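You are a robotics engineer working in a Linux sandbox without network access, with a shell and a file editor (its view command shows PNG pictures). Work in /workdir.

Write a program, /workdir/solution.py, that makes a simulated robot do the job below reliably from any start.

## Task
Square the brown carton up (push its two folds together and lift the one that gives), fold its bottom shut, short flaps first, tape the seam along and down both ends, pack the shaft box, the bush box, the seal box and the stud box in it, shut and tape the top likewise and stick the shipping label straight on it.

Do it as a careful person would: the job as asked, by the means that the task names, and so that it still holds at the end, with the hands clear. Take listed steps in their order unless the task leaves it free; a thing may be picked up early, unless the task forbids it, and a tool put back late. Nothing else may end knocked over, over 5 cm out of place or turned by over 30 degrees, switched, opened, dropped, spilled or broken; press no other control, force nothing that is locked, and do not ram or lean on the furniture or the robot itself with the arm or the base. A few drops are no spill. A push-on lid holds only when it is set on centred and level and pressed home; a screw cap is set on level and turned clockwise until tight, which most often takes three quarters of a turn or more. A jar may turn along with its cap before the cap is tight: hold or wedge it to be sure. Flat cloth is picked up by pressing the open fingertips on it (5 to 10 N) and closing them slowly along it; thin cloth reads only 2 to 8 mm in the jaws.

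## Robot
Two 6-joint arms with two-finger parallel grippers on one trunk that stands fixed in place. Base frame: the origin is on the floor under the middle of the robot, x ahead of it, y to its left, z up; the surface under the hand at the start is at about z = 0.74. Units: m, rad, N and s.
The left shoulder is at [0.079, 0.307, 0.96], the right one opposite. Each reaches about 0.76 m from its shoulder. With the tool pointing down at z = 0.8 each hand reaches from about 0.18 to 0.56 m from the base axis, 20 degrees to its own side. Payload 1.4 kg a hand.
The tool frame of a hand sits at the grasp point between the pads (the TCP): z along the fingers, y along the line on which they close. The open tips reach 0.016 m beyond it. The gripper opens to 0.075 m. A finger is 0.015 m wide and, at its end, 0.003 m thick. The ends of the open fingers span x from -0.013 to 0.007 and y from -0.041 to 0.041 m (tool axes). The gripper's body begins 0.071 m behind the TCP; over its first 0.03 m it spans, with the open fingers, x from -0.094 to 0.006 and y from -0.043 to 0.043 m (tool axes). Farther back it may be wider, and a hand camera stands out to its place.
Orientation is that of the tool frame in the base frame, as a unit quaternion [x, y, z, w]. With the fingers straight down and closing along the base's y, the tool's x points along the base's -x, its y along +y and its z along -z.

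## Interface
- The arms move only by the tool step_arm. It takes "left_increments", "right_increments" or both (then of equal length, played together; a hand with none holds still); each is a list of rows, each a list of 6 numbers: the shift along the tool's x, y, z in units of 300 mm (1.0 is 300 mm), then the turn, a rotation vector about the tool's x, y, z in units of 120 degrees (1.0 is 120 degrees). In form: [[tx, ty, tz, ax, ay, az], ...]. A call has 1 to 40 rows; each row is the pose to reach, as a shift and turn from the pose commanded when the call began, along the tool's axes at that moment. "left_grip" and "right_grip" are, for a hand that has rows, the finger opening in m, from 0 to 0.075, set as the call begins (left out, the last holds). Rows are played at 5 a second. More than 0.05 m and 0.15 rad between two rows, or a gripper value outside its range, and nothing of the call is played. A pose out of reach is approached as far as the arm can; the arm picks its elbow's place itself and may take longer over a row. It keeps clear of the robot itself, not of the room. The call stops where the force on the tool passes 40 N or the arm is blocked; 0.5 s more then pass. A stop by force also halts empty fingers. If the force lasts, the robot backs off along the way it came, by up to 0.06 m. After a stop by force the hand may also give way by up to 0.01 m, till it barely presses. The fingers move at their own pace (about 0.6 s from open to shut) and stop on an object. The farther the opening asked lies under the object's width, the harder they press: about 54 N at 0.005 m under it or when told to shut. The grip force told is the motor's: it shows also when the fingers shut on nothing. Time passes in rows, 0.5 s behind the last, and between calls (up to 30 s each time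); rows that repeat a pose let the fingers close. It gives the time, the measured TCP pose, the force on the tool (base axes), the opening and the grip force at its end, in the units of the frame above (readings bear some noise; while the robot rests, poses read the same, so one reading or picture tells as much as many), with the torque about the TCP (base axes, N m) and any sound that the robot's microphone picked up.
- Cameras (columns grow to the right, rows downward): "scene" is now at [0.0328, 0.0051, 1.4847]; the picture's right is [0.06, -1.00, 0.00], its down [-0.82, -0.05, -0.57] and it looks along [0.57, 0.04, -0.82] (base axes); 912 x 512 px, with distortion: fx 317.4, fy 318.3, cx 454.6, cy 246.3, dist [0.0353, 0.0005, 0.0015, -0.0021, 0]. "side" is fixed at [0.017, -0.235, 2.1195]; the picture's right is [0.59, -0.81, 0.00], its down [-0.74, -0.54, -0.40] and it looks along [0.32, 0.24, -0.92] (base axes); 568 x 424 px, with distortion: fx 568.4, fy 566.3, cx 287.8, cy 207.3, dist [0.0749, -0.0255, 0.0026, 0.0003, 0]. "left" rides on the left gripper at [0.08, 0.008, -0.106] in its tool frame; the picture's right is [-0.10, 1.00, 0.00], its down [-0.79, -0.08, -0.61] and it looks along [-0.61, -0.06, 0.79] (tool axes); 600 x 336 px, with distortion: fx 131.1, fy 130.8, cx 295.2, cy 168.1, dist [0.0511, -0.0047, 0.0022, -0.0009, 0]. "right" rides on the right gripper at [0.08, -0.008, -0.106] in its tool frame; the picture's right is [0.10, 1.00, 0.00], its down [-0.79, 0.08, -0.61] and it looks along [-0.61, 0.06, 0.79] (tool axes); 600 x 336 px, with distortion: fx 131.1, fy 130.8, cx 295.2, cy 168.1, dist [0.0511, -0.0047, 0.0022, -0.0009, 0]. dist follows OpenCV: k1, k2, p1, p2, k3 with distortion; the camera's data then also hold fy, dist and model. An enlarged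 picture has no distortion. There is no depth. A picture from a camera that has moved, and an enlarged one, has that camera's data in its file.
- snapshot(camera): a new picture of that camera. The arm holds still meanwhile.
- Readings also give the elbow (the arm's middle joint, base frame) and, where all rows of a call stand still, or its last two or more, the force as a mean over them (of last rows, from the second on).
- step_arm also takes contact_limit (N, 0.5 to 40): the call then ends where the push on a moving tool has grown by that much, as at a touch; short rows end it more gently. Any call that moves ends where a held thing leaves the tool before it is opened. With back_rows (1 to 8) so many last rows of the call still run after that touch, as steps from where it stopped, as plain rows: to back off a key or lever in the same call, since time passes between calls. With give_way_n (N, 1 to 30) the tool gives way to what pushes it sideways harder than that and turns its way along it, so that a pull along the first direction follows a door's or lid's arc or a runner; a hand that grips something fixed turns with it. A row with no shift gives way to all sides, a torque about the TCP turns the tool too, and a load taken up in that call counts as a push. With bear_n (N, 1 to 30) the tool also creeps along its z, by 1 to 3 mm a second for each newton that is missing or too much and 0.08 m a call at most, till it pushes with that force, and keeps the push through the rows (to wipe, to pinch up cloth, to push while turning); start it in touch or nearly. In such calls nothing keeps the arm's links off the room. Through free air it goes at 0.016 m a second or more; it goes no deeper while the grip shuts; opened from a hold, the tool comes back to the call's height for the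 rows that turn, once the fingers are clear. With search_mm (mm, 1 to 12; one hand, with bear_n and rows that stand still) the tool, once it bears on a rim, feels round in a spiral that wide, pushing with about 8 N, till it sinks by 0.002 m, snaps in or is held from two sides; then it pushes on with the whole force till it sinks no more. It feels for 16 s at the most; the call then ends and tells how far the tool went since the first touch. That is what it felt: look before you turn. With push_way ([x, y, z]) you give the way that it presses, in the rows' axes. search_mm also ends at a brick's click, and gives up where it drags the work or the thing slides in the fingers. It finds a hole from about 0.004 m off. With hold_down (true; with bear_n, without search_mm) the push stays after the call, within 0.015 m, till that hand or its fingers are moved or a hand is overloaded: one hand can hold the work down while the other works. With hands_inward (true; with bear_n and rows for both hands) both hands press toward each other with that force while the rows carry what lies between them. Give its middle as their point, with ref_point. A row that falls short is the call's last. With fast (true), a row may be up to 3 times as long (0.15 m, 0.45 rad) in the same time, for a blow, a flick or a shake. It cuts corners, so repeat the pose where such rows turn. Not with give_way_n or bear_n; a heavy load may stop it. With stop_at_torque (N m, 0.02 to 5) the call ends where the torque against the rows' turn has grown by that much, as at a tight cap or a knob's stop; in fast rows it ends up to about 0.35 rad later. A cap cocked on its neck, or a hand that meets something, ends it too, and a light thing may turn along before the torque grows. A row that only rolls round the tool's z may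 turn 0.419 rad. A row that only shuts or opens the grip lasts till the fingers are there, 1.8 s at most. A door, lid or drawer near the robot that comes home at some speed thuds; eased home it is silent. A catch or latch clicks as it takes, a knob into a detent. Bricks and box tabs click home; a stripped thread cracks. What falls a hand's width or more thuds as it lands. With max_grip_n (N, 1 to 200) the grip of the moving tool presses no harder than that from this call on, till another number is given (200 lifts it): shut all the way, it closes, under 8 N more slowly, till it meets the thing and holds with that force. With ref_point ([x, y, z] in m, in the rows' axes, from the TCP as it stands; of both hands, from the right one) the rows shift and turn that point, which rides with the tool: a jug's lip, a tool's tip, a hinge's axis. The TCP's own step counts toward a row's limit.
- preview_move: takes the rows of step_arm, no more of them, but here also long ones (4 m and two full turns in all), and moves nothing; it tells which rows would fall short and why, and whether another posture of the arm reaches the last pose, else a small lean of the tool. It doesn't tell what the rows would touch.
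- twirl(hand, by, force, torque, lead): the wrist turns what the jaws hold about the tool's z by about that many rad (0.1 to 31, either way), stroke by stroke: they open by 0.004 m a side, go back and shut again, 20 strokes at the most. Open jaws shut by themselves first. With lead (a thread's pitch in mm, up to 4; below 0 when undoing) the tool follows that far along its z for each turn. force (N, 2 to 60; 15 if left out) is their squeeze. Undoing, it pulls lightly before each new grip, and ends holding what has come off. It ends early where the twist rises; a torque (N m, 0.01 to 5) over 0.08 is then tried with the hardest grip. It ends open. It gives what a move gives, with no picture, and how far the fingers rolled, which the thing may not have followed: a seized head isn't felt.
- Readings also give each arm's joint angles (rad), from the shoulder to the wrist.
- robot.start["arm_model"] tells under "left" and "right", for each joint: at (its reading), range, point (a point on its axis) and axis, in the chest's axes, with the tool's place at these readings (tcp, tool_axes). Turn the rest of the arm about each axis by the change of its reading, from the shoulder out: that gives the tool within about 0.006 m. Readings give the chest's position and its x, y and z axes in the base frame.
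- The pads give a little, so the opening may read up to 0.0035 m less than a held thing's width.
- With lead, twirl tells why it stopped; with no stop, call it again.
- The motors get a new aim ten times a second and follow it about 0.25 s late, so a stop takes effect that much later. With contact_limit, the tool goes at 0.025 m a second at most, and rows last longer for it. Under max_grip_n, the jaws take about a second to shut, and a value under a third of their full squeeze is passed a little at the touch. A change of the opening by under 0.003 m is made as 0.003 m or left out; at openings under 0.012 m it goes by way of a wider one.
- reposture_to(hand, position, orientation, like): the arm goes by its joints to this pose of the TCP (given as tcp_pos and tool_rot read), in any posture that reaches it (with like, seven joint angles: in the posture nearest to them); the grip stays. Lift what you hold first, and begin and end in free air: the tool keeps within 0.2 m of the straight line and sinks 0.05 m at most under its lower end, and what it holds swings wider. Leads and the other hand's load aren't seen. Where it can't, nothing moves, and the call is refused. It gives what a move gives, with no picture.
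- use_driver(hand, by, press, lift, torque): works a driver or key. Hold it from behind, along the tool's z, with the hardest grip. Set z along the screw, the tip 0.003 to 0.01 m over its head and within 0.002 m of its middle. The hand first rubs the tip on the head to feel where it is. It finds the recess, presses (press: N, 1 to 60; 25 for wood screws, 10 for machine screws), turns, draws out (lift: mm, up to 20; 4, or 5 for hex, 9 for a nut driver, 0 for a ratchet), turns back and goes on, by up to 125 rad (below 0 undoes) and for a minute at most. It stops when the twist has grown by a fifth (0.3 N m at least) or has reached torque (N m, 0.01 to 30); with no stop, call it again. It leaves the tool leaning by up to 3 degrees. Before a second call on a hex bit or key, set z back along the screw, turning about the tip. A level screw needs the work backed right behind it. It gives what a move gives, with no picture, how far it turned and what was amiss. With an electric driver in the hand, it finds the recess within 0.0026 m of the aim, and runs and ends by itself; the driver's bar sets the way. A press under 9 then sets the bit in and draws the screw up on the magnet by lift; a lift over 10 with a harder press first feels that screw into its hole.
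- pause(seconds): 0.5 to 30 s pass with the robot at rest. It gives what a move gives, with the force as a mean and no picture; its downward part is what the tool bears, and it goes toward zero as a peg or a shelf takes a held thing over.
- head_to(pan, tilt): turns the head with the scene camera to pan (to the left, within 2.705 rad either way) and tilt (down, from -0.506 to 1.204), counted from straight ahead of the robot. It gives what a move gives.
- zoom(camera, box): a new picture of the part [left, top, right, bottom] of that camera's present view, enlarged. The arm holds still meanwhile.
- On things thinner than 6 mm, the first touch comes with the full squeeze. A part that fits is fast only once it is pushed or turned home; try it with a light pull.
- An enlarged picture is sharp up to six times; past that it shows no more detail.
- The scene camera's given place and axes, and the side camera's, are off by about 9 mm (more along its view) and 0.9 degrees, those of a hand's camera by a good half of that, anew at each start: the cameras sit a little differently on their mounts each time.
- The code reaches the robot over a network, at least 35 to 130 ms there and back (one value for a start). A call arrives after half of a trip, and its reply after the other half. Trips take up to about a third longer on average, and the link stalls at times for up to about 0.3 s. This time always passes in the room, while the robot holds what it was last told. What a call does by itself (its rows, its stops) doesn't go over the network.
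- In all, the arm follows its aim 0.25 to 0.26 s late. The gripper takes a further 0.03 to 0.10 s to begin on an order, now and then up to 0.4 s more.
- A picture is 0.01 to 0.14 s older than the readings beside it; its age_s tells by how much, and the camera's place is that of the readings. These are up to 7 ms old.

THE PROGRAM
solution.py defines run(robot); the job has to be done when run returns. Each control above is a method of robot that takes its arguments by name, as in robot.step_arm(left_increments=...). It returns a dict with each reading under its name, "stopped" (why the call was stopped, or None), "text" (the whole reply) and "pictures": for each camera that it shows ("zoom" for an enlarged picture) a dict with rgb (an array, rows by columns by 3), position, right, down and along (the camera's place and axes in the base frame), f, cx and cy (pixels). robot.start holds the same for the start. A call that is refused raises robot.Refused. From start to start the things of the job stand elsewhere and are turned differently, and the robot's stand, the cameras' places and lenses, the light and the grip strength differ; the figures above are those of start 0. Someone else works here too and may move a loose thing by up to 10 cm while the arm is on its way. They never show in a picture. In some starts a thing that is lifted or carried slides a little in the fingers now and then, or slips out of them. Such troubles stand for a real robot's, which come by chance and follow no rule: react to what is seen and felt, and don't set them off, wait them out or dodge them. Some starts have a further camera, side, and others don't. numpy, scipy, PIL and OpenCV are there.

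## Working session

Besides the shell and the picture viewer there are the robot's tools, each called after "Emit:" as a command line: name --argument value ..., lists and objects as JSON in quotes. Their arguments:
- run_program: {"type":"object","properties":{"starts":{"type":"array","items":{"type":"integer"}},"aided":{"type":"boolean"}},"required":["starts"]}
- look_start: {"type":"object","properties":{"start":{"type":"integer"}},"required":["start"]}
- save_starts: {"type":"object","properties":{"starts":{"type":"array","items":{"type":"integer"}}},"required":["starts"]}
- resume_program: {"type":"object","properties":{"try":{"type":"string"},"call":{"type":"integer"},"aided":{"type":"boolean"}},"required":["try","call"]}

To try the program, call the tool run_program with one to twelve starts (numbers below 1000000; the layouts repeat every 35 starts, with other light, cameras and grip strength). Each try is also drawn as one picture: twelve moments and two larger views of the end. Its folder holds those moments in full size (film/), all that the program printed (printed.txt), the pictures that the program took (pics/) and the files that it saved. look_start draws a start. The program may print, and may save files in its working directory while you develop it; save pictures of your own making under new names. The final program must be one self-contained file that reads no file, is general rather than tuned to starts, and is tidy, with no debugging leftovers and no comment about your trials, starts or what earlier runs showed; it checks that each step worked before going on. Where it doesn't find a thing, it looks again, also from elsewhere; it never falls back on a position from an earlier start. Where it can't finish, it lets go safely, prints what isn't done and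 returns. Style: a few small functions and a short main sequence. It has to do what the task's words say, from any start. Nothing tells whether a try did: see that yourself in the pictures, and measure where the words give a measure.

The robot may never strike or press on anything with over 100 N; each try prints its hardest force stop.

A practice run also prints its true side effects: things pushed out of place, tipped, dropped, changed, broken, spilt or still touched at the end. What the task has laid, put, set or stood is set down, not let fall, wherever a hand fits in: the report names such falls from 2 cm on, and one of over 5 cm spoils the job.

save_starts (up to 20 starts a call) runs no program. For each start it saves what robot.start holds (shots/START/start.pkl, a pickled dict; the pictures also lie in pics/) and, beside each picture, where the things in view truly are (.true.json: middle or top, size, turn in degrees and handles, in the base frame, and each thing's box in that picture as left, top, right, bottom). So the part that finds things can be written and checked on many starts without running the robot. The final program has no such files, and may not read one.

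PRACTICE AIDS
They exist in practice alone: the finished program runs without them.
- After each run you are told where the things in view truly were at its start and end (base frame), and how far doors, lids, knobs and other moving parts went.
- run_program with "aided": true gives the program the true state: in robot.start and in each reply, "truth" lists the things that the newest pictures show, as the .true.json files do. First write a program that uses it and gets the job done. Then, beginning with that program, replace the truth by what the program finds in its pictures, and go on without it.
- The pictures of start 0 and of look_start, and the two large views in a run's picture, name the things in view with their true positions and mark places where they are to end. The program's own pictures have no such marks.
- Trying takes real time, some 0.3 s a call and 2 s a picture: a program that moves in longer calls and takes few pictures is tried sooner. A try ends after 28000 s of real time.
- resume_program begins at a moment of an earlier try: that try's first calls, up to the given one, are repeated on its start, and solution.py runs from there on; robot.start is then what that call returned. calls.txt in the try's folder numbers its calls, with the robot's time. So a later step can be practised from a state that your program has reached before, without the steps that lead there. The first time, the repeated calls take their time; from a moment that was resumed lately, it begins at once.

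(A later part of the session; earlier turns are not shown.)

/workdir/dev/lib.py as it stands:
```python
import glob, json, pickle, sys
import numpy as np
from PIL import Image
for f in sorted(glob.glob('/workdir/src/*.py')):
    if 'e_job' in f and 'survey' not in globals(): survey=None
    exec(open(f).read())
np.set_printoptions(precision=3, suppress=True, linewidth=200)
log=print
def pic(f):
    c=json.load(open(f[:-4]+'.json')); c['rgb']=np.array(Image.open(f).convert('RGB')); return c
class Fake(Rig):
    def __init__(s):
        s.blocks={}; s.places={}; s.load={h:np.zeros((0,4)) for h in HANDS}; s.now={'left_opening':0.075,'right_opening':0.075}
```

```bash
cd /workdir; cat src/d_see.py | sed -n 1,330p
```

```text
# ---------------------------------------------------------------- seeing

# Colours by brightness (against the wood), red over green and green over blue (against grey), all as logarithms.
COLOURS = {
    'grey': lambda bright, red, yellow: np.hypot(red - 0.03, yellow - 0.03) < 0.19,
    'white': lambda bright, red, yellow: (np.hypot(red - 0.03, yellow - 0.03) < 0.19) & (bright > 0.15),
    'black': lambda bright, red, yellow: (bright < -0.75) & (yellow < 0.45) & (red < 0.35),
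    'brown': lambda bright, red, yellow: (abs(red - 0.26) < 0.15) & (abs(yellow - 0.43) < 0.22),
    'orange': lambda bright, red, yellow: (red > 0.32) & (yellow > 1.5 * red + 0.03),
    'red': lambda bright, red, yellow: red > yellow + 0.25,
    'blue': lambda bright, red, yellow: yellow < -0.2,
    'green': lambda bright, red, yellow: (red < -0.15) & (yellow > 0.24),
    'yellow': lambda bright, red, yellow: (red < 0.32) & (yellow > 0.75)}
PLATE = np.array([0.156, 0.409, 0.89])   # the front left corner of the plate that carries the arms


class View:
    """A picture with its camera; grey is how a grey thing looks in it."""

    def __init__(self, picture, error=np.eye(4), grey=(0, 0, 0)):
        self.eye = pose(picture['position'], np.column_stack([picture[k] for k in ('right', 'down', 'along')])) @ error
        self.focus = np.array([picture['f'], picture.get('fy', picture['f'])])
        self.middle = np.array([picture['cx'], picture['cy']])
        self.lens = np.array(picture.get('dist', np.zeros(5)), float)
        light = np.log(cv2.GaussianBlur(np.float32(picture['rgb']), (0, 0), 1.1) + 2)
        self.tones = np.dstack([light.mean(2), -np.diff(light)]) - np.float32(grey)
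        self.size = np.array(light.shape[1::-1])
        brown = self.shows('brown')
        self.tones[..., 0] -= np.percentile(self.tones[brown, 0], 65) if brown.sum() > 500 else np.median(self.tones[..., 0])
        self.hidden = np.zeros_like(brown)

    def shows(self, colour):
        return COLOURS[colour](*np.moveaxis(self.tones, -1, 0))

    def pinkness(self):
        """Above zero on card, below it on wood."""
        return 1.5 * self.tones[..., 1] - self.tones[..., 2] + 0.08

    def pixels(self, points):
        d = (np.asarray(points, float) - self.eye[:3, 3]) @ self.eye[:3, :3]
        x, y = (np.clip(d[..., k] / np.maximum(d[..., 2], 0.02), -3, 3) for k in (0, 1))
        k1, k2, p1, p2, k3 = self.lens
        r = x * x + y * y
        s = 1 + r * (k1 + r * (k2 + r * k3))
        bent = np.stack([x * s + 2 * p1 * x * y + p2 * (r + 2 * x * x), y * s + p1 * (r + 2 * y * y) + 2 * p2 * x * y], -1)
        return self.middle + self.focus * bent

    def sample(self, image, pixels):
        uv = np.float32(pixels).reshape(-1, pixels.shape[-2], 2)
        values = cv2.remap(np.float32(image), uv, None, cv2.INTER_LINEAR, borderMode=cv2.BORDER_REPLICATE)
        return values.reshape(pixels.shape[:-1] + image.shape[2:])

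    def contains(self, pixels):
        return ((pixels > 0) & (pixels < self.size - 1)).all(-1)

    def plan(self, mask, z, step=0.004):
        """A mask of the picture laid on a level plane, and where each of its cells lies."""
        points = np.stack(np.meshgrid(np.arange(0.1, 1.05, step), np.arange(-0.85, 0.85, step), z, indexing='ij'), -1)[:, :, 0]
        pixels = self.pixels(points)
        return (self.sample(mask, pixels) > 0.5) & self.contains(pixels), points

    def cover(self, faces, shrink=1):
        """The pixels that these four-sided faces fill, in a picture that many times smaller."""
        mask = np.zeros(-(-self.size[::-1] // shrink), np.uint8)
        for corners in np.int32(np.round(16 * self.pixels(faces) / shrink)):
            cv2.fillConvexPoly(mask, corners, 1, shift=4)
        return mask.view(bool)

    def shade(self, balls):
        """The pixels that these balls fill."""
        mask = np.zeros(self.size[::-1], np.uint8)
        depths = (balls[:, :3] - self.eye[:3, 3]) @ self.eye[:3, 2]
        for centre, radius in zip(self.pixels(balls[:, :3]), self.focus[0] * (balls[:, 3] + 0.018) / np.maximum(depths, 0.05)):
            cv2.circle(mask, tuple(map(int, centre)), int(radius), 1, -1)
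        return mask.view(bool)


def look(rig, point=None, radius=None):
    """A new head picture, enlarged round the point if one is given."""
    if point is None:
        rig.wide = rig.call('snapshot', camera='scene')['pictures']['scene']
        return head_view(rig, rig.wide)
    wide = View(rig.wide, rig.mount)
    half = min(wide.size[1] / 2, wide.focus[1] * radius / np.linalg.norm(point - wide.eye[:3, 3])) * wide.size / wide.size[1]
    middle = np.clip(wide.pixels(point), half, wide.size - half)
    box = [int(round(v)) for v in (*(middle - half), *(middle + half))]
    return head_view(rig, rig.call('zoom', camera='scene', box=box)['pictures']['zoom'])


def head_view(rig, picture):
    """A picture of the head camera, with what the robot and its loads hide in it."""
    view = View(picture, rig.mount, rig.grey)
    view.hidden = view.cover(face(PLATE * [1, -1, 1] + 0.004 * X, -0.15 * X, 2 * PLATE[1] * Y)[None])
    for hand in HANDS:
        balls = arm_balls(hand, joints(hand, rig.at(hand)), rig.riding(hand))[0]
        dull = view.shows('grey') | view.shows('black')
        view.hidden |= dull & (view.shade(np.vstack([balls[:10], np.r_[shoulder(hand), 0.07]])) | view.shade(balls[10:]) & ~view.shows('white'))
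        if len(rig.load[hand]):
            view.hidden |= view.shade(balls[-len(rig.load[hand]):]) & ~view.shows('brown')
    view.hidden = ndimage.binary_dilation(view.hidden, iterations=2)
    return view


def hand_view(rig, hand):
    """A new picture of a hand's camera, whose colour cast is told by the wood and the card in it."""
    picture = rig.call('snapshot', camera=hand)['pictures'][hand]
    view = View(picture)
    view = View(picture, grey=(np.median(view.tones[view.shows('brown')], 0) - [0, 0.27, 0.48]) * [0, 1, 1] if view.shows('brown').any() else 0 * Z)
    view.hidden = (view.shows('grey') | view.shows('black')) & ~view.shows('white')
    return view


def patches(mask, least=1):
    """The connected parts of a mask, the largest first."""
    labels, _ = ndimage.label(mask)
    sizes = np.bincount(labels.ravel())
    return [labels == i for i in np.argsort(-sizes) if i and sizes[i] >= least]


# ---------------------------------------------------------------- fitting shapes to pictures

def face(corner, a, b):
    return np.add(corner, [0 * a, a, a + b, b])


def cuboid(low, high):
    a, b, c = np.diag(np.subtract(high, low))
    return np.array([face(low + c, a, b), face(low, a, c), face(low, b, c), face(low + b, a, c), face(low + a, b, c)])


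def disc(centre, radius):
    rim = np.array([centre + radius * turn(Z, a) @ X for a in range(0, 361, 30)])
    return np.array([[centre, *rim[k:k + 3]] for k in range(0, 12, 2)])


def placed(shape, values):
    """The faces of a shape; the values are its x, y and yaw, and then those that bend it."""
    return put(flat(*values[:3]), shape(*values[3:]))


def climb(score, values, steps, rounds=4):
    """The values with the highest score near these, and that score."""
    values = np.array(values, float)
    top = score(values)
    moves = [sign * move for move in np.diag(steps) if move.any() for sign in (1, -1)]
    for scale in 0.5 ** np.arange(rounds):
        for _ in range(10):
            before = top
            for move in moves:
                trial = score(values + scale * move)
                if trial > top:
                    top, values = trial, values + scale * move
            if top == before:
                break
    return top, values


def fit_outline(view, signs, shape, starts, steps):
    """Lays a shape over the pixels that speak for it (signs above 0) and off those that speak against it."""
    small = cv2.blur(signs, (2, 2))[::2, ::2]

    def score(values):
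        return small[view.cover(placed(shape, values), 2)].sum()

    starts = sorted(starts, key=score, reverse=True)[:6]
    rough = max((climb(score, values, steps, 3) for values in starts), key=lambda pair: pair[0])[1]
    return climb(score, rough, np.divide(steps, 4), 3)[1]


def agreement(view, signs, faces):
    """How well the picture bears out these faces (1 at best), and the share of them that it shows."""
    inside = view.cover(faces)
    rim = ndimage.binary_dilation(inside, iterations=12) & ~ndimage.binary_dilation(inside, iterations=3)
    known = abs(signs[inside]).sum() + 1
    spilt = np.maximum(signs[rim], 0).sum() / (abs(signs[rim]).sum() + 1)
    shown = view.contains(view.pixels(faces)).mean() * (1 - view.hidden[inside].sum() / (inside.sum() + 1))
    return signs[inside].sum() / known - spilt, shown


def edge_pieces(faces, count=6):
    """The sides of the faces, each cut into pieces, as pairs of points."""
    shares = (np.arange(count)[:, None] + [0.1, 0.9]) / count
    return (faces[:, :, None, None] + shares[..., None] * (np.roll(faces, -1, 1) - faces)[:, :, None, None]).reshape(-1, 2, 3)


def in_sight(view, pieces, faces):
    """Which pieces of edge neither the faces nor the arms hide."""
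    eye, points = view.eye[:3, 3], pieces.reshape(-1, 3)
    frames = np.stack([faces[:, 1] - faces[:, 0], faces[:, 3] - faces[:, 0]], -1)
    inverses = np.linalg.inv(np.concatenate([frames, unit_rows(np.cross(frames[..., 0], frames[..., 1]))[..., None]], -1))
    start = np.einsum('fij,fj->fi', inverses, eye - faces[:, 0])[:, None]
    way = np.einsum('fij,nj->fni', inverses, points - eye)
    share = -start[..., 2] / (way[..., 2] + 1e-12)
    met = (start + share[..., None] * way)[..., :2]
    behind = ((share < 0.997) & (abs(met - 0.5) < 0.5).all(-1)).any(0).reshape(-1, 2).any(1)
    pixels = view.pixels(pieces)
    covered = view.sample(cv2.dilate(np.uint8(view.hidden), np.ones((13, 13))), pixels).any(1)
    return ~behind & ~covered & view.contains(pixels).all(1)


def unit_rows(vectors):
    return vectors / (np.linalg.norm(vectors, axis=-1, keepdims=True) + 1e-12)


def contrasts(view, pixels, reach):
    """For pieces of edge: their normals, and how sharp an edge lies at each whole pixel within reach beside them."""
    normals = unit_rows((pixels[:, 1] - pixels[:, 0]) @ [[0, 1], [-1, 0]])
    along = np.linspace(pixels[:, 0], pixels[:, 1], 12, axis=1)
    across = np.arange(-reach - 1, reach + 2)[:, None, None] * normals[:, None, None]
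    profiles = view.sample(view.tones, along[:, None] + across).mean(2) * [1, 2, 2]
    return normals, np.linalg.norm(profiles[:, 2:] - profiles[:, :-2], axis=-1)


def edge_marks(view, faces, weights=1):
    """The weighted lengths of the pieces of edge that should show of these faces, and how sharp each of them is."""
    pieces = edge_pieces(faces)
    weights = in_sight(view, pieces, faces) * weights
    pixels = view.pixels(pieces[weights > 0])
    sharp = contrasts(view, pixels, 2)[1].max(1) if len(pixels) else np.zeros(0)
    return weights[weights > 0] * np.linalg.norm(pixels[:, 1] - pixels[:, 0], axis=1), sharp


def sharpness(view, faces, weights=1):
    lengths, sharp = edge_marks(view, faces, weights)
    return lengths @ (sharp / (sharp + 0.2) - 0.3)


def fit_edges(view, shape, values, spread, reach=22):
    """Moves a shape, by about this spread, so that most of its edges come to lie on sharp ones in the picture."""
    faces = placed(shape, values)
    seen = in_sight(view, edge_pieces(faces), faces)
    if seen.sum() < 6:
        return values
    pixels = view.pixels(edge_pieces(faces)[seen])
    normals, sharp = contrasts(view, pixels, reach)
    marks = sharp / (sharp + 0.12) * np.linalg.norm(pixels[:, 1] - pixels[:, 0], axis=1)[:, None] / 40
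    slopes = np.array([((view.pixels(edge_pieces(placed(shape, values + move))[seen]) - pixels).mean(1) * normals).sum(1) for move in np.diag(spread)])
    chance, kept = np.random.default_rng(0), np.zeros((1, len(values)))
    for width in np.geomspace(1.2, 0.04, 12):
        guesses = chance.choice(kept, 600) + chance.normal(0, width, (600, len(values))) * (chance.random((600, len(values))) < 0.6)
        offsets = np.clip(np.int32(guesses @ slopes + reach + 0.5), 0, 2 * reach)
        scores = ndimage.gaussian_filter1d(marks, 0.8 + 1.5 * width, axis=1)[np.arange(len(marks)), offsets].sum(1)
        kept = guesses[np.argsort(0.25 * (guesses ** 2).sum(1) - scores)[:20]]
    return values + kept.mean(0) * spread


Sighting = namedtuple('Sighting', 'quality place bends')
FAIR = 0.52   # the least quality at which a fit is believed


class Looks:
    """What a thing looks like: its shape, which may bend in these ways, and the signs that a picture gives of it."""

    def __init__(self, shape, signs, radius, bends=((),), steps=(), refine=None, good=0.72, period=180):
        self.shape, self.signs, self.radius, self.bends, self.refine = shape, signs, radius, bends, refine
        self.steps, self.good, self.period = np.r_[0.07 * radius, 0.07 * radius, 8, steps], good, period
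        self.middle = shape(*bends[0]).mean((0, 1))

    def match(self, view, place, share=0.75, yaws=(0,)):
        """The best fit near this place; it counts for nothing unless the picture shows that share of the thing."""
        view.eye[2, 3] += TABLE - place[2, 3]
        signs = np.float32(self.signs(view))
        turned = [place @ pose(self.middle, turn(Z, yaw)) @ pose(-self.middle) for yaw in yaws]
        values = fit_outline(view, signs, self.shape, [np.r_[T[:2, 3], yaw_of(T), bend] for T in turned for bend in self.bends], self.steps)
        if self.refine:
            values = self.refine(view, signs, self.shape, values)
        quality, shown = agreement(view, signs, placed(self.shape, values))
        if self.refine:
            lengths, sharp = edge_marks(view, placed(self.shape, values))
            quality = 0.3 * quality + 0.7 * lengths @ (sharp > 0.07) / (lengths.sum() + 1)
        log('   match', values, round(quality, 2), round(shown, 2), keep_match(self, view, values, quality, shown))
        return Sighting(quality * (shown > share), flat(*values[:3], place[2, 3]), values[3:])

    def check(self, rig, place, *options):
        return self.match(look(rig, put(place, self.middle), self.radius), place, *options)

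    def likely_places(self, view, z):
        """The places at this height that look most like the thing, the best first."""
        mask, points = view.plan(self.signs(view) > 0.5, z + self.middle[2])
        faces = self.shape(*self.bends[0]) - self.middle
        half, scores = int(np.linalg.norm(faces[..., :2], axis=-1).max() / 0.004) + 5, 0
        for yaw in range(0, self.period, 15):
            inside = np.zeros((2 * half + 1,) * 2, np.uint8)
            for corners in put(flat(0, 0, yaw), faces)[..., 1::-1]:
                cv2.fillConvexPoly(inside, np.int32(np.round(half + corners / 0.004)), 1)
            kernel = 2.0 * inside - cv2.dilate(inside, np.ones((7, 7)))
            scores = np.maximum(scores, cv2.filter2D(np.float32(mask), -1, kernel, borderType=cv2.BORDER_CONSTANT))
        least = max(6, 0.1 * scores.max())
        while scores.max() > least:
            point = points[np.unravel_index(scores.argmax(), scores.shape)]
            scores[np.linalg.norm(points - point, axis=-1) < 0.6 * self.radius] = 0
            yield point

    def sightings(self, rig, name, guess, z):
        """Looks where the thing should be, then again with the arms aside, then all over the table, then with the head turned."""
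        if guess is not None:
            yield self.check(rig, guess)
            for hand in sorted(HANDS, key=lambda hand: gap(rig.at(hand), guess)[0]):
                if rig.retire(hand):
                    yield self.check(rig, guess)
        others = [b for other in ('gun', 'leaflet') if other != name for b in rig.blocks.get(other, ())]
        about = pose(R=np.eye(3) if guess is None else guess[:3, :3]) @ pose(-self.middle)
        for pan in (0, 0.3, -0.3):
            view = turn_head(rig, pan)
            for height in sorted({z, z if guess is None else guess[2, 3]}, reverse=True):
                points = [p for p in self.likely_places(view, height) if clearance(np.r_[p, 0][None, None], others)[0] > 0.01]
                for point in points[:3]:
                    yield self.check(rig, moved(about, point), 0.5, range(10 - self.period // 2, self.period // 2, 20))

    def search(self, rig, name, guess=None, z=TABLE):
        """The thing's place and how it is bent; the more looks it takes, the less good the best of them need be."""
        found = Sighting(0, None, ())
        for count, sighting in enumerate(self.sightings(rig, name, guess, z)):
            found = max(found, sighting, key=lambda fit: fit.quality)
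            if found.quality > max(FAIR, self.good - 0.05 * count):
                break
        if rig.head[0]:
            turn_head(rig, 0)
        if found.quality < FAIR:
            raise Trouble(f'the {name} is not to be seen as it should be')
        return found.place, found.bends


def turn_head(rig, pan, tilt=1.05):
    if rig.head != (pan, tilt):
        rig.head = pan, tilt
        rig.call('head_to', pan=pan, tilt=tilt)
    return look(rig)
```

```bash
cd /workdir; cat src/d_see.py | sed -n 331,629p
```

```text
# ---------------------------------------------------------------- finding the things

def signs_of(colour, against):
    """Pixels of the colour, and what they enclose, speak for a thing."""
    def signs(view):
        own = ndimage.binary_fill_holes(ndimage.binary_closing(view.shows(colour), iterations=2))
        return np.where(own, 1.0, -1.0 * np.any([view.shows(other) for other in against], 0)) * ~view.hidden

    return signs


def card_signs(view):
    return np.where(view.shows('brown'), np.clip(view.pinkness() / 0.025, -1, 1), -1.0 * view.shows('grey')) * ~view.hidden * (view.tones[..., 0] > -1.6)


def gun_shape():
    """Its red hub and handle."""
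    return np.vstack([disc(np.array([0.037, 0.009, 0.053]), 0.038), cuboid(np.array([-0.15, -0.028, 0.016]), [-0.021, -0.007, 0.041])])


def label_shape():
    return face([-0.057, -0.038, 0], 0.114 * X, 0.076 * Y)[None]


def tube_shape(near):
    """The carton on its long wall; its near end reaches so far."""
    def faces(shear):
        corner, depth, length = np.array([-near, -LENGTH, 0.003]), (near + DEPTH + FLAP) * X, 2 * LENGTH * Y
        side = 2 * WIDTH * turn(X, -shear) @ -Y + 0.004 * Z
        return np.array([face(corner, depth, length), face(corner + side, depth, length), face(corner, depth, side), face(corner + length, depth, side)])

    return faces


def skewed(degrees):
    return np.eye(3) + np.radians(degrees) * np.outer(X, Y)


def upright_shape(end):
    """The standing carton: its four flaps, then its four walls."""
    def faces(skew, *angles):
        flaps, walls = [], []
        for way, angle in zip((Y, -Y, X, -X), angles):
            along, inward = np.cross(Z, way), np.sin(np.radians(angle)) * -way + np.cos(np.radians(angle)) * Z
            half, foot = along * [WIDTH, LENGTH, 0], way * [WIDTH, LENGTH, 0]
            hinge = foot + (CREASE[end] - 0.0035 * abs(way[1])) * Z + 0.002 * np.cross(along, inward)
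            flaps.append(face(hinge - half + 0.002 * along, 2 * half - 0.004 * along, FLAP * inward))
            walls.append(face(foot + 0.0015 * (way - along) - half, 2 * half + 0.003 * along, CREASE[end] * Z))
        return np.array(flaps + walls) @ skewed(skew)

    return faces


def shut_shape(end):
    return lambda skew: cuboid(np.array([-WIDTH - 0.0015, -LENGTH - 0.0015, 0]), [WIDTH + 0.0015, LENGTH + 0.0015, CREASE[end] + 0.002]) @ skewed(skew)


def refine_walls(view, signs, shape, values, bends=(3,)):
    """Fits the edges from several beginnings, since shadows and the leaflet can lead the outline astray."""
    spread, given = np.r_[0.007, 0.007, 2.5, bends], values[3:]
    for _ in range(2):
        starts = [np.r_[values[:3] + move, given] for move in np.vstack([np.zeros(3), np.diag([0.016, 0.016, 7]), -np.diag([0.016, 0.016, 7])])]
        values = max((fit_edges(view, shape, start, spread) for start in starts), key=lambda fit: sharpness(view, placed(shape, fit)))
    return values


def refine_tube(view, signs, shape, values):
    """Tries other shears that leave the upper wall in place, since the outline tells little of the shear."""
    def sheared(shear):
        shift = 2 * WIDTH * (np.cos(np.radians(shear)) - np.cos(np.radians(values[3]))) * turn(Z, values[2]) @ Y
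        return fit_edges(view, shape, np.r_[values[:3] + shift, shear], spread)

    spread = np.array([0.006, 0.006, 2, 3.5])
    fits = map(sheared, {max(2, round(values[3]) + more) for more in range(-21, 29, 7)})
    return fit_edges(view, shape, max(fits, key=lambda fit: sharpness(view, placed(shape, fit)) - 100 * (fit[3] < -2)), spread)


def refine_upright(view, signs, shape, values):
    """Finds each flap's angle by where its edges show, the free one above all, and fits all edges."""
    def score(k, angle):
        faces = placed(shape, np.r_[values[:4 + k], angle, values[5 + k:]])
        weights = np.kron(np.eye(8)[k], np.repeat([0, 0.3, 1, 0.3], 6))
        return sharpness(view, faces, weights) + 0.12 * small[view.cover(faces, 2)].sum() - 0.05 * abs(angle - values[4 + k])

    small = cv2.blur(signs, (2, 2))[::2, ::2]
    values = refine_walls(view, signs, shape, values, (3, 0.1, 0.1, 4, 4))
    for _ in range(2):
        for k in (3, 2, 0, 1):
            values[4 + k] = max(np.arange(-12, 93 if k > 1 else 120, 3), key=lambda angle: score(k, angle))
        values = fit_edges(view, shape, values, np.array([0.005, 0.005, 2, 3, 4, 4, 4, 4]))
    return values


BOX_COLOURS = dict(zip(BOXES, ('blue', 'green', 'yellow', 'red')))
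LOOKS = {name: Looks(lambda name=name: cuboid(*np.array(SHAPES[name][0])), signs_of(colour, ('brown', 'orange', *BOX_COLOURS.values())), 0.13)
         for name, colour in BOX_COLOURS.items()}
LOOKS.update({
    'gun': Looks(gun_shape, signs_of('red', ('brown', 'orange', 'grey')), 0.18, period=360),
    'label': Looks(label_shape, signs_of('white', ('brown', 'orange', 'black')), 0.125),
    'tube': Looks(tube_shape(DEPTH + FLAP), card_signs, 0.27, [(2,), (25,), (55,), (90,)], [6], refine_tube, 0.66),
    'tipped': Looks(tube_shape(DEPTH + 0.004), card_signs, 0.25, [(90,)], [0], refine_walls)})
for end in CREASE:
    LOOKS[end + ' open'] = Looks(upright_shape(end), card_signs, 0.25, [(0, 0, 0, 0, 0)], [0] * 5, partial(refine_walls, bends=(3,) * 5), 0.62)
    LOOKS[end + ' folded'] = LOOKS[end + ' ajar'] = Looks(
        upright_shape(end), card_signs, 0.25, [(0, 60, 60, 0, 0), (0, 95, 95, 0, 0), (0, 90, 90, 0, 27), (0, 90, 90, 53, 53)], [0] * 5, refine_upright, 0.62)
    LOOKS[end + ' shut'] = Looks(shut_shape(end), card_signs, 0.25, [(0,)], [0], refine_walls)


def plate_edges(view):
    """Pieces of the plate's edge that the retired arms leave in sight, and how sharp an edge, and the first one outward, is beside them."""
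    front, side, z = PLATE
    corners = np.array([[-0.07, -side, z], [front, -side, z], [front, side, z], [-0.07, side, z]])
    pieces = edge_pieces(corners[None], 24)[:72]
    pieces = pieces[view.contains(view.pixels(pieces) + [0, 6]).all(1) & (abs(pieces[:, :, 0] - 0.06) > 0.066).all(1)]
    normals, sharp = contrasts(view, view.pixels(pieces), 32)
    sharp = np.minimum(sharp, 0.25)
    return pieces.mean(1), normals, sharp, sharp - np.pad(np.maximum.accumulate(sharp, 1), ((0, 0), (4, 0)))[:, :-4]


def calibrate(rig, views):
    """Finds how the head camera sits on its mount, from the edges of the robot's own plate."""
    def mount(u):
        return pose(u[:3] * [0.006, 0.006, 0.011], Rotation.from_rotvec(0.009 * u[3:]).as_matrix())

    def offsets(u):
        return np.concatenate([((view.pixels(put(view.eye @ np.linalg.inv(mount(u)) @ np.linalg.inv(view.eye), points)) - view.pixels(points)) * normals).sum(1)
                               for view, (points, normals, _, _) in zip(views, edges)])

    edges = [plate_edges(view) for view in views]
    sharp, first = (np.vstack([edge[k] for edge in edges]) for k in (2, 3))
    slopes, places, u = np.array([offsets(step) for step in np.eye(6)]), np.arange(-32, 33), np.zeros(6)
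    for blur in (3, 2, 1.3, 1):
        guesses = u + np.random.default_rng(0).normal(0, 0.15 * blur ** 2, (8000, 6))
        marks = ndimage.gaussian_filter1d(np.clip(first, 0, 0.08), blur, axis=1)
        u = guesses[(marks[np.arange(len(marks)), np.clip(np.int32(np.round(guesses @ slopes)) + 32, 0, 64)].sum(1) - 0.01 * (guesses ** 2).sum(1)).argmax()]
    for reach in (3, 2):
        window = sharp * (abs(places - offsets(u)[:, None]) <= reach)
        peak = window ** 2 * (window > 0.6 * window.max(1, keepdims=True))
        found, weights = peak @ places / (peak.sum(1) + 1e-9), np.clip(window.max(1) / 0.05 - 0.3, 0, 1)
        u = least_squares(lambda v: np.r_[2 * np.arctan(1.5 * weights * (offsets(v) - found)), v], u).x
    log('mount', u, np.sort(abs(offsets(u) - found))[::8], keep_plate(edges, found, weights))
    rig.mount = mount(u)


def balance(rig):
    """Finds the head camera's colour cast from the grey plate and the flat carton, which is the pinkest of what is brown."""
    view = View(rig.wide)
    rig.grey = np.median(view.tones[view.cover(face([0.05, -0.15, PLATE[2]], 0.07 * X, 0.3 * Y)[None])], 0) * [0, 1, 1]
    view = View(rig.wide, grey=rig.grey)
    rig.grey[2] -= np.percentile(cv2.blur(view.pinkness(), (5, 5))[cv2.erode(np.uint8(view.shows('brown')), np.ones((7, 7))) > 0], 92) - 0.028


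def find_table(rig, view):
    """The table's edges and the leaflet that stands on it."""
    wood, points = view.plan(view.shows('brown'), TABLE)
    top = points[patches(ndimage.binary_opening(wood, iterations=2))[0]]
    edge = np.percentile(top[:, 0], 0.3) + 0.012
    right, left = np.percentile(top[top[:, 0] < edge + 0.4, 1], [0.2, 99.8])
    rig.table = block(pose(), [edge, right, -2], [edge + 0.7, left, 0])
    rig.blocks['table'] = [block(pose(), [edge - 0.02, right, 0.6], [1.2, left, TABLE])]
    pale = view.plan(view.shows('white') & ~view.hidden, TABLE)[0] & (points[..., 0] > edge + 0.35)
    pale = ndimage.binary_fill_holes(ndimage.binary_closing(pale, iterations=3))
    for sheet in patches(ndimage.binary_opening(pale, np.ones((3, 40))), 1000)[:1]:
        foot = np.percentile(points[sheet, 0], 1)
        low, high = np.percentile(points[sheet & (points[..., 0] < foot + 0.06), 1], [1, 99])
        rig.blocks['leaflet'] = [block(pose([foot - 0.005, 0, TABLE], turn(Y, 12)), [0, low - 0.01, 0], [0.12, high + 0.01, 0.29])]
        log('leaflet', round(foot, 3), round(low, 3), round(high, 3))
    log('table', round(edge, 3), round(right, 3), round(left, 3))


def find(rig, name):
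    """Where the gun or a box lies."""
    return note(rig, name, LOOKS[name].search(rig, name, rig.places.get(name))[0])


def has_moved(rig, hand, name):
    """Whether the camera of the hand that is about to take a thing misses it at a place where it had not missed it before."""
    place, before = rig.places[name], rig.missed.get(name)
    found = LOOKS[name].match(hand_view(rig, hand), place, 0.1)
    if found.quality > 0.4 and gap(found.place, place)[0] < 0.028 or before is not None and gap(before, place)[0] < 0.012:
        return False
    rig.missed[name] = place
    return True


def find_label(rig):
    """Where the label lies on its feeder; its free end is the one toward the robot."""
    F = rig.places['label'] = LOOKS['label'].search(rig, 'label', rig.places.get('label'), TABLE + 0.075)[0]
    note(rig, 'feeder', moved(F, 0.026 * F[:3, 0] - 0.075 * Z))
    return F


def label_waits(rig):
    """Whether the label is still on its feeder."""
    try:
        return gap(LOOKS['label'].search(rig, 'label', rig.places['label'], TABLE + 0.075)[0], rig.places['label'])[0] < 0.13
    except Trouble:
        return False


def find_tube(rig):
    """Where the carton lies on its long wall, and how far it is opened."""
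    C, (shear,) = LOOKS['tube'].search(rig, 'carton', rig.places.get('carton'))
    return note_tube(rig, C, shear)


def find_carton(rig, shape=None):
    """Where the squared carton is, which must be in this shape or else in its last; how its flaps stand is kept too."""
    C, bends = LOOKS[shape or rig.shape].search(rig, 'carton', rig.places['carton'])
    rig.flaps = dict(zip(('left', 'right', 'far', 'near'), bends[1:]))
    return note(rig, 'carton', C, shape or rig.shape)


def find_held_carton(rig, shape):
    """Where the carton is while a hand holds it; if too little of it shows, where it was last seen."""
    found = LOOKS[shape].check(rig, rig.places['carton'], 0.3)
    return note(rig, 'carton', found.place if found.quality > 0.65 else rig.places['carton'], shape)


def find_roller(rig, guess, least):
    """Two ways across the line of sight to the middle of the gun's roller, and a point on that line; None if its black end is hidden."""
    R, view = (rig.at('right') @ np.linalg.inv(TAPING_GRASP))[:3, :3], look(rig, guess, 0.11)
    end = view.cover(put(pose(guess, R), np.vstack([disc(up * Z, 0.012) for up in (0.0245, 0.027)])))
    ring = ndimage.binary_dilation(end, iterations=9) & ~ndimage.binary_dilation(end, iterations=3)
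    box = ndimage.find_objects(np.uint8(ring))[0]

    def share(mask, where):
        return cv2.matchTemplate(np.float32(mask), np.float32(where[box] / where.sum()), cv2.TM_CCORR)

    black = view.shows('black')
    scores = (share(black, end) - share(black, ring)) * (share(view.shows('brown') | view.shows('orange'), ring) > 0.3)
    shifts = np.stack(np.meshgrid(np.arange(scores.shape[1]) - box[1].start, np.arange(scores.shape[0]) - box[0].start), -1)
    shifts = shifts / view.focus * ((guess - view.eye[:3, 3]) @ view.eye[:3, 2])
    scores = cv2.GaussianBlur(scores, (0, 0), 1.5) * (np.linalg.norm(shifts, axis=-1) < 0.038)
    point = guess + view.eye[:3, :2] @ shifts[np.unravel_index(scores.argmax(), scores.shape)]
    log('   roller', scores.max().round(2), ((point - guess) * 1000).round())
    return (axes(point - view.eye[:3, 3], Z).T[:2], point) if scores.max() > least else None


def taped_share(view, C, start, stop):
    """The share of a line on the carton along which tape is seen."""
    pixels = view.pixels(put(C, np.linspace(start, stop, 40)[None]))
    return (view.sample(view.shows('orange'), pixels) > 0.5).sum() / ((view.sample(view.hidden, pixels) < 0.5).sum() + 0.1)


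def is_taped(rig, end):
    """Whether tape is seen all along the seam and well down the end that faces the camera."""
    C, top = find_carton(rig, end + ' shut'), CREASE[end] + 0.003
    view = look(rig, put(C, top * Z), 0.17)
    shares = taped_share(view, C, [0, -0.112, top], [0, 0.112, top]), taped_share(view, C, [0, LENGTH + 0.002, top - 0.012], [0, LENGTH + 0.002, top - 0.037])
    log('taped shares', shares)
    return shares[0] > 0.9 and shares[1] > 0.7


def has_turned(rig, before, after):
    """Whether the carton looks more like its new shape than its old one; once it is taped, the tape's place tells."""
    C = rig.places['carton']
    view = look(rig, put(C, 0.09 * Z), 0.27)
    old = LOOKS[before].match(view, C, 0.3)
    if before == 'tube':
        return LOOKS[after].match(view, C, 0.3).quality > old.quality
    seam = np.array([-DEPTH - 0.005, 0, WIDTH] if before == 'tipped' else [0, 0, CREASE['bottom'] + 0.003])
    log('   old seam', taped_share(view, old.place, seam - 0.1 * Y, seam + 0.1 * Y))
    return taped_share(view, old.place, seam - 0.1 * Y, seam + 0.1 * Y) < 0.5


def is_packed(rig, C, name):
    """Whether the left hand's camera, or else the head's, sees the box inside the carton."""
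    def sees(view):
        inner = view.cover(put(C, face([-0.075, -0.11, BOXES[name][2]], 0.15 * X, 0.22 * Y))[None])
        inner &= view.cover(put(C, face([-WIDTH, -LENGTH, CREASE['top'] + FLAP], 2 * WIDTH * X, 2 * LENGTH * Y))[None])
        return (inner & view.shows(BOX_COLOURS[name])).sum() > 25

    return sees(hand_view(rig, 'left')) or sees(look(rig, put(C, 0.05 * Z), 0.2))


def find_laid_label(rig, P):
    """Where the label lies on the carton, about at the place P; None if it is not seen there."""
    found = LOOKS['label'].check(rig, P, 0.4)
    return found.place if found.quality > 0.4 else None


def survey(rig):
    """Takes the arms aside and finds everything."""
    rig.blocks['table'] = [block(pose(), [0.15, -1, 0.6], [1.2, 1, TABLE + 0.08])]
    rig.retire()
    turn_head(rig, 0, 1.2)
    steep = rig.wide
    turn_head(rig, 0)
    balance(rig)
    calibrate(rig, [head_view(rig, steep), head_view(rig, rig.wide)])
    find_table(rig, head_view(rig, rig.wide))
    find_tube(rig)
    find_label(rig)
    for name in ('gun', *BOXES):
        find(rig, name)
    rig.places['gun home'] = rig.places['gun']
```

```bash
cd /workdir; cat dev/dry.py dev/all.sh dev/ed.py dev/debug.py
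```

```text
"""dry.py [noise] layouts... : runs the job on an ideal robot and reports reach and clearance."""
import sys, time, traceback, inspect
exec(open('/workdir/dev/lib.py').read())
exec('def true_tube' + open('/workdir/dev/aid.py').read().split('def true_tube')[1].split('def true_pose')[0])
def true_pose(x): return flat(*x['centre'][:2], x['yaw'], x['foot_top_z'][0])
def show(T): return f'({T[0,3]:.2f},{T[1,3]:.2f},{yaw_of(T):.0f})'
LAY = pickle.load(open('/workdir/dev/layouts.pk', 'rb'))
class Robot:
    def __init__(s, start):
        s.start = start; s.T = {h: pose(start[h + '_tcp_pos'], Rotation.from_quat(start[h + '_tool_rot']).as_matrix()) for h in HANDS}
        s.open = {h: 0.075 for h in HANDS}; s.t = 0; s.width = 0; s.worst = {}; s.cpu = time.process_time()
    def reply(s):
        r = {'stopped': None, 'time': s.t}
        for h in HANDS: r.update({h + '_tcp_pos': s.T[h][:3, 3], h + '_tool_rot': Rotation.from_matrix(s.T[h][:3, :3]).as_quat(), h + '_opening': s.open[h]})
        return r
    def flag(s, what, v):
        who = [f.function for f in inspect.stack(0)[2:9] if f.function not in ('call', 'play', 'move', 'step_arm', 'track', 'shift', '<lambda>', 'grip', 'wrapped')][:2]
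        k = (what, '<'.join(who)); s.worst[k] = min(v, s.worst.get(k, 9))
    def step_arm(s, **a):
        rows = {}
        for h in HANDS:
            if h + '_grip' in a: s.open[h] = max(a[h + '_grip'], s.width if a[h + '_grip'] == 0 else 0)
            if h + '_increments' not in a: continue
            inc = np.array(a[h + '_increments']); P = [s.T[h] @ pose(r[:3] * 0.3, Rotation.from_rotvec(r[3:] * np.radians(120)).as_matrix()) for r in inc]
            if any(d > 0.05 or g > 0.15 for d, g in map(gap, [s.T[h]] + P, P)): s.flag('STEP', -1)
            rows[h] = P; s.T[h] = P[-1]; n = len(P)
        balls = {}
        for h in HANDS:
            q = np.array([joints(h, T) for T in rows.get(h, [s.T[h]])]); balls[h] = arm_balls(h, q, s.rig.riding(h, s.open[h]))
            if h not in rows: continue
            m = np.minimum(q - LOW, HIGH - q).min(0)
            if m.min() < -0.03: s.flag(f'{h[0]} joint{m.argmin() + 1}', m.min())
            for name, bl in [('body', BODY)] + list(s.rig.blocks.items()):
                if name in ('carton', 'table') or name == s.target: continue
                c = clearance(balls[h], bl).min()
                if c < (-0.006 if name == 'body' else -0.002): s.flag(f'{h[0]} {name}', c)
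        c = min(clearance(balls['left'][min(i, len(balls['left']) - 1)][None], [], balls['right'][min(i, len(balls['right']) - 1)])[0] for i in range(0, n, 2))
        if c < 0.005: s.flag('arms', c)
        s.t += n / 5 + 0.6; return s.reply()
    def pause(s, seconds): s.t += seconds; return s.reply()
    def head_to(s, **a): s.t += 1; return s.reply()
def jitter(T, d, a): return pose(T[:3, 3] + NOISE * np.r_[RNG.uniform(-d, d, 2), 0], turn(Z, NOISE * RNG.uniform(-a, a)) @ T[:3, :3])
def find(rig, name): return note(rig, name, rig.places[name])
def has_moved(rig, hand, name): return False
def find_carton(rig, shape=None): shape = shape or rig.shape; rig.flaps = find_flaps(rig, None, shape.split()[0]); return note(rig, 'carton', rig.places['carton'], shape)
def find_held_carton(rig, shape): return find_carton(rig, shape)
def is_taped(rig, end): find_carton(rig, end + ' shut'); return True
def has_turned(*a): return True
def label_waits(*a): return True
def is_packed(*a): return True
def taped_share(*a): return 1
def find_laid_label(rig, P): return P
def find_tube(rig): return note_tube(rig, rig.places['carton'], rig.shear)
def true_shear(rig): return rig.shear
def find_roller(*a): return None
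def find_packed(*a): pass
def find_flaps(rig, C, end): return dict(rig.__dict__.setdefault('bent', {}).get(end, dict(left=0, right=0, far=0, near=0)))
def _bent(rig, on, spans, *a):
    who = inspect.stack(0)[2]; end = who.frame.f_locals['end']; a = find_flaps(rig, None, end)
    a.update(dict(far=50, near=50) if 'long' in who.function else dict(left=90, right=90, near=27 * (end == 'top'))); rig.bent[end] = a
def turn_report(*a): pass
def tape_shot(*a): pass
def flaps(*a): pass
def truth(*a): pass
Rig.anchor = lambda s, h: s.adrift.discard(h)
Rig.allows = lambda *a: True
def span(rig): rig.sp = getattr(rig, 'sp', 0.1) - 0.002; return rig.sp
def roller_report(*a): return ''
def find_label(rig): return rig.places['label']
def find_held_label(rig, P): return P
def wrap_fn(name, before=None, after=None):
    f = globals()[name]
    def wrapped(rig, *a, **k):
        if before: before(rig, *a)
        r = f(rig, *a, **k)
        if after: after(rig, *a)
        return r
    globals()[name] = wrapped
def _p(rig, hand, name, grasp, width, *a): rig.robot.width = width; rig.robot.target = name; rig.robot.count[name] = rig.robot.count.get(name, 0) + 1
wrap_fn('pick', _p, lambda rig, *a: setattr(rig.robot, 'width', 0))
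wrap_fn('tape_right_end', lambda rig, *a: setattr(Rig, 'heard', property(lambda s: 'rip snap', lambda s, v: None)))
def _d(rig, start, goal, *a):
    rig.robot.count['drag'] = rig.robot.count.get('drag', 0) + 1; rig.places['carton'] = jitter(goal, 0.015, 3)
wrap_fn('drag', None, _d)
wrap_fn('turn_over', None, lambda rig, *a: rig.places.update(carton=jitter(rig.places['carton'], 0.008, 3)))
wrap_fn('bend', None, _bent)
Stroke.touch = lambda s, *a: s.roll(*a)
wrap_fn('crack_open', None, lambda rig, *a: setattr(rig, 'shear', 45))
wrap_fn('lift_fold', None, lambda rig, C, angles: setattr(rig, 'shear', min(90, angles[-1])))
wrap_fn('fold_short_flaps', None, lambda rig, *a: rig.places.update(carton=jitter(rig.places['carton'], 0.015, 3)))
if 'slide_box' in globals():
    def _s(rig, name, place, *a): os.environ.get('V') and print(' slide', name, show(rig.places[name]), show(place)); rig.robot.count['slide'] = rig.robot.count.get('slide', 0) + 1; note(rig, name, jitter(place, 0.01, 8))
    wrap_fn('slide_box', lambda rig, name, *a: setattr(rig.robot, 'target', name), _s)
wrap_fn('swing_poses_', None) if 0 else 0
wrap_fn('swing_to', lambda rig, *a: rig.robot.count.update(swing=rig.robot.count.get('swing', 0) + 1))
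wrap_fn('take_label', lambda rig, *a: setattr(rig.robot, 'target', 'feeder'))
def setup(s):
    start = pickle.load(open(f'/workdir/shots/{s}/start.pkl', 'rb')); robot = Robot(start); rig = robot.rig = Rig(robot); robot.target = None; robot.count = {}
    t = {k.replace('brown carton ', ''): v for k, v in LAY[s].items()}
    fs = glob.glob(f'/workdir/runs/064_start{s}/data.pk')
    if fs: T, d = pickle.load(open(fs[0], 'rb')); t.update({k.replace('brown carton ', ''): v for k, v in T.items()})
    near, right, left, foot, a, b = TABLES2[s]
    if s not in (0, 1, 2, 3, 4, 5, 7, 8, 10, 12, 13, 14, 19, 21, 23, 24, 25, 26, 34): right = left - 1.29; a, b = TABLES[s][4:] if s in TABLES else (-0.22, 0.22)
    if s == 18: foot, a, b = 0.656, -0.146, 0.274
    rig.table = block(pose(), [near, right, -2], [near + 0.7, left, 0]); rig.blocks['table'] = [block(pose(), [near - 0.02, right, 0.6], [1.2, left, TABLE])]
    rig.blocks['leaflet'] = [block(pose([foot - 0.005, 0, TABLE], turn(Y, 12)), [0, a - 0.01, 0], [0.12, b + 0.01, 0.29])]
    lb = t['shipping label']; rig.places['label'] = flat(*lb['centre'][:2], lb['yaw'] + 90, 0.815); note(rig, 'feeder', flat(*lb['centre'][:2], lb['yaw'] + 90) @ pose([0.026, 0, 0]))
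    f = true_tube(t); note_tube(rig, flat(*f['c'][:2], np.degrees(np.arctan2(-f['l'][0], f['l'][1]))) @ pose([0, 0.087, 0]), 0)
    rig.places['gun home'] = note(rig, 'gun', true_pose(t['red tape gun']) if 'red tape gun' in t else flat(lb['centre'][0] + 0.05, lb['centre'][1] + 0.17, 0))
    for b in BOXES: note(rig, b, true_pose(t[b]))
    rig.retire(); rig.shear = 0
    return rig
TABLES, TABLES2 = (pickle.load(open(f'/workdir/dev/tables{k}.pk', 'rb')) for k in ('', '2'))
import os
log = lambda *a: (a[0] == 'no way' or a[0] == 'left in the way' and a[1]) and print(*a)
if os.environ.get('NOLEAD'): STIFFNESS = STIFFNESS * 1000
if __name__ == '__main__':
    NOISE = float(sys.argv[1]); last = int(sys.argv[2])
    for s in map(int, sys.argv[3:]) if sys.argv[3:] else range(35):
        RNG = np.random.default_rng(s); t0 = time.process_time(); rig = setup(s); err = ''
        for i, (name, step) in list(enumerate(STEPS))[1:last + 1]:
            rig.robot.target = None
            try: step(rig)
            except Trouble as e: err = f'FAIL {i} {e} @' + '<'.join(f.name for f in traceback.extract_tb(e.__traceback__)[::-1][:4] if f.name != 'wrapped'); break
        R = rig.robot
        print(s, f't {R.t:.0f} cpu {time.process_time() - t0:.0f}', {k[:4]: v for k, v in R.count.items()}, *(show(rig.places[k]) for k in ('squaring', 'station', 'bench', 'bottom taping') if k in rig.places), err,
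              '; '.join(f'{k[0]} {v:.3f} {k[1]}' for k, v in R.worst.items()), flush=True)
#!/bin/bash
# all.sh noise last
cd /workdir; export OMP_NUM_THREADS=1 OPENBLAS_NUM_THREADS=1
python3 dev/dry.py $1 $2 $(seq 0 2 34) > /tmp/d1.txt 2>&1 &
python3 dev/dry.py $1 $2 $(seq 1 2 33) > /tmp/d2.txt 2>&1; wait; cat /tmp/d1.txt /tmp/d2.txt | sort -n | sed "s/[{}']//g; s/<<lambda>//g; s/<<module>//g" | cut -c1-260
K, B, T, S, J = (f'/workdir/src/{n}.py' for n in ('a_kin', 'b_rig', 'c_things', 'd_see', 'e_job'))
def sub(f, a, b):
    s = open(f).read(); assert s.count(a) == 1, (a, s.count(a)); open(f, 'w').write(s.replace(a, b))
def cut(f, start, stop, new=''):
    s = open(f).read(); assert s.count(start) == 1, (start, s.count(start)); i = s.index(start); k = s.index(stop, i + len(start)) if stop else len(s)
    open(f, 'w').write(s[:i] + new + s[k:])


# ---- development only
import pickle, time, traceback
from PIL import Image
np.set_printoptions(precision=3, suppress=True, linewidth=200)
T0 = time.time()
def log(*a): print(*a, file=open('o.txt', 'a'))
def shot(rig, name, camera='scene'):
    Image.fromarray(rig.call('snapshot', camera=camera)['pictures'][camera]['rgb']).save(name + '.png')
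_call = Rig.call
def call(self, name, **k):
    self.n = getattr(self, 'n', 0) + 1; r = _call(self, name, **k)
    for camera, picture in (r.get('pictures') or {}).items():
        self.picture = picture
        if camera == 'left': self.left_picture = picture
    short = [v for a, v in r.items() if 'out of reach' in a]
    if r.get('stopped') or short: log('  STOP', self.n, str(r['stopped'])[:100], [x[:100] for x in short])
    return r
Rig.call = call
def keep_case(rig, name, picture, extra=None):
    with open('cases.pk', 'ab') as f: pickle.dump((name, rig.n, picture, dict(getattr(rig, 'seen', {})), {h: (rig.at(h), rig.opening(h)) for h in HANDS}, extra, (rig.mount, rig.grey)), f)
def keep_match(looks, view, values, quality, shown):
    name = next(k for k, v in LOOKS.items() if v is looks); keep_case(RIG, 'fit ' + name, RIG.picture, (values, quality, shown)); return f'{name} @{RIG.n}'
def keep_plate(*a): return ''
for _name in ('truth', 'flaps', 'true_shear', 'turn_report', 'roller_report'): globals().setdefault(_name, lambda *a: '')
def run(robot):
    global STEPS, RIG
    RIG = rig = Rig(robot); states = {}
    if 'choose' in globals(): STEPS = choose(rig) or STEPS
    if FROM:
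        states = {k: v for k, v in pickle.load(open(f'/workdir/runs/{FROM}/steps.pk', 'rb')).items() if k <= FIRST}
        state = pickle.loads(states[FIRST]); state['now'].update(rig.now); rig.__dict__.update(state)
    def keep(i):
        states[i] = pickle.dumps({**{k: v for k, v in rig.__dict__.items() if k not in ('robot', 'picture', 'left_picture')}, 'now': {k: v for k, v in rig.now.items() if k not in ('pictures', 'text')}})
        pickle.dump(states, open('steps.pk', 'wb'))
    for i, (name, step) in list(enumerate(STEPS))[FIRST:LAST + 1]:
        keep(i); log(f'== {i} {name}: call {getattr(rig, "n", 0)} t {rig.now["time"]:.0f} cpu {time.process_time():.0f} real {time.time() - T0:.0f}')
        try: attempt(rig, step)
        except Exception:
            log(traceback.format_exc()[-900:]); shot(rig, f'fail{i}')
            try: let_go(rig)
            except Exception: log(traceback.format_exc()[-400:]); return
            if i < 10: return
    keep(i + 1); log(f'== {i + 1} end: call {rig.n} t {rig.now["time"]:.0f} real {time.time() - T0:.0f}')
    if 'extra' in globals(): extra(rig)
IDS = {0: (0.715, 0.474), 1: (0.628, 0.256), 2: (0.681, 0.296), 3: (0.618, 0.419), 4: (0.514, 0.372), 5: (0.657, 0.217), 6: (0.479, 0.432), 7: (0.678, 0.203), 8: (0.653, 0.43), 9: (0.573, 0.331), 10: (0.731, 0.395), 11: (0.6, 0.187), 12: (0.474, 0.52), 13: (0.656, 0.513), 14: (0.576, 0.382), 15: (0.595, 0.473), 16: (0.575, 0.201), 17: (0.651, 0.368), 18: (0.563, 0.183), 19: (0.605, 0.214), 20: (0.662, 0.332), 21: (0.704, 0.321), 22: (0.412, 0.265), 23: (0.738, 0.358), 24: (0.559, 0.278), 25: (0.53, 0.38), 26: (0.72, 0.479), 27: (0.393, 0.534), 28: (0.616, 0.397), 29: (0.576, 0.41), 30: (0.654, 0.459), 31: (0.648, 0.315), 32: (0.541, 0.229), 33: (0.555, 0.318), 34: (0.573, 0.582)}
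def layout(rig):
    c = truth(rig)['shaft box']['centre'][:2]; return min(IDS, key=lambda s: np.hypot(*np.subtract(IDS[s], c)))
```

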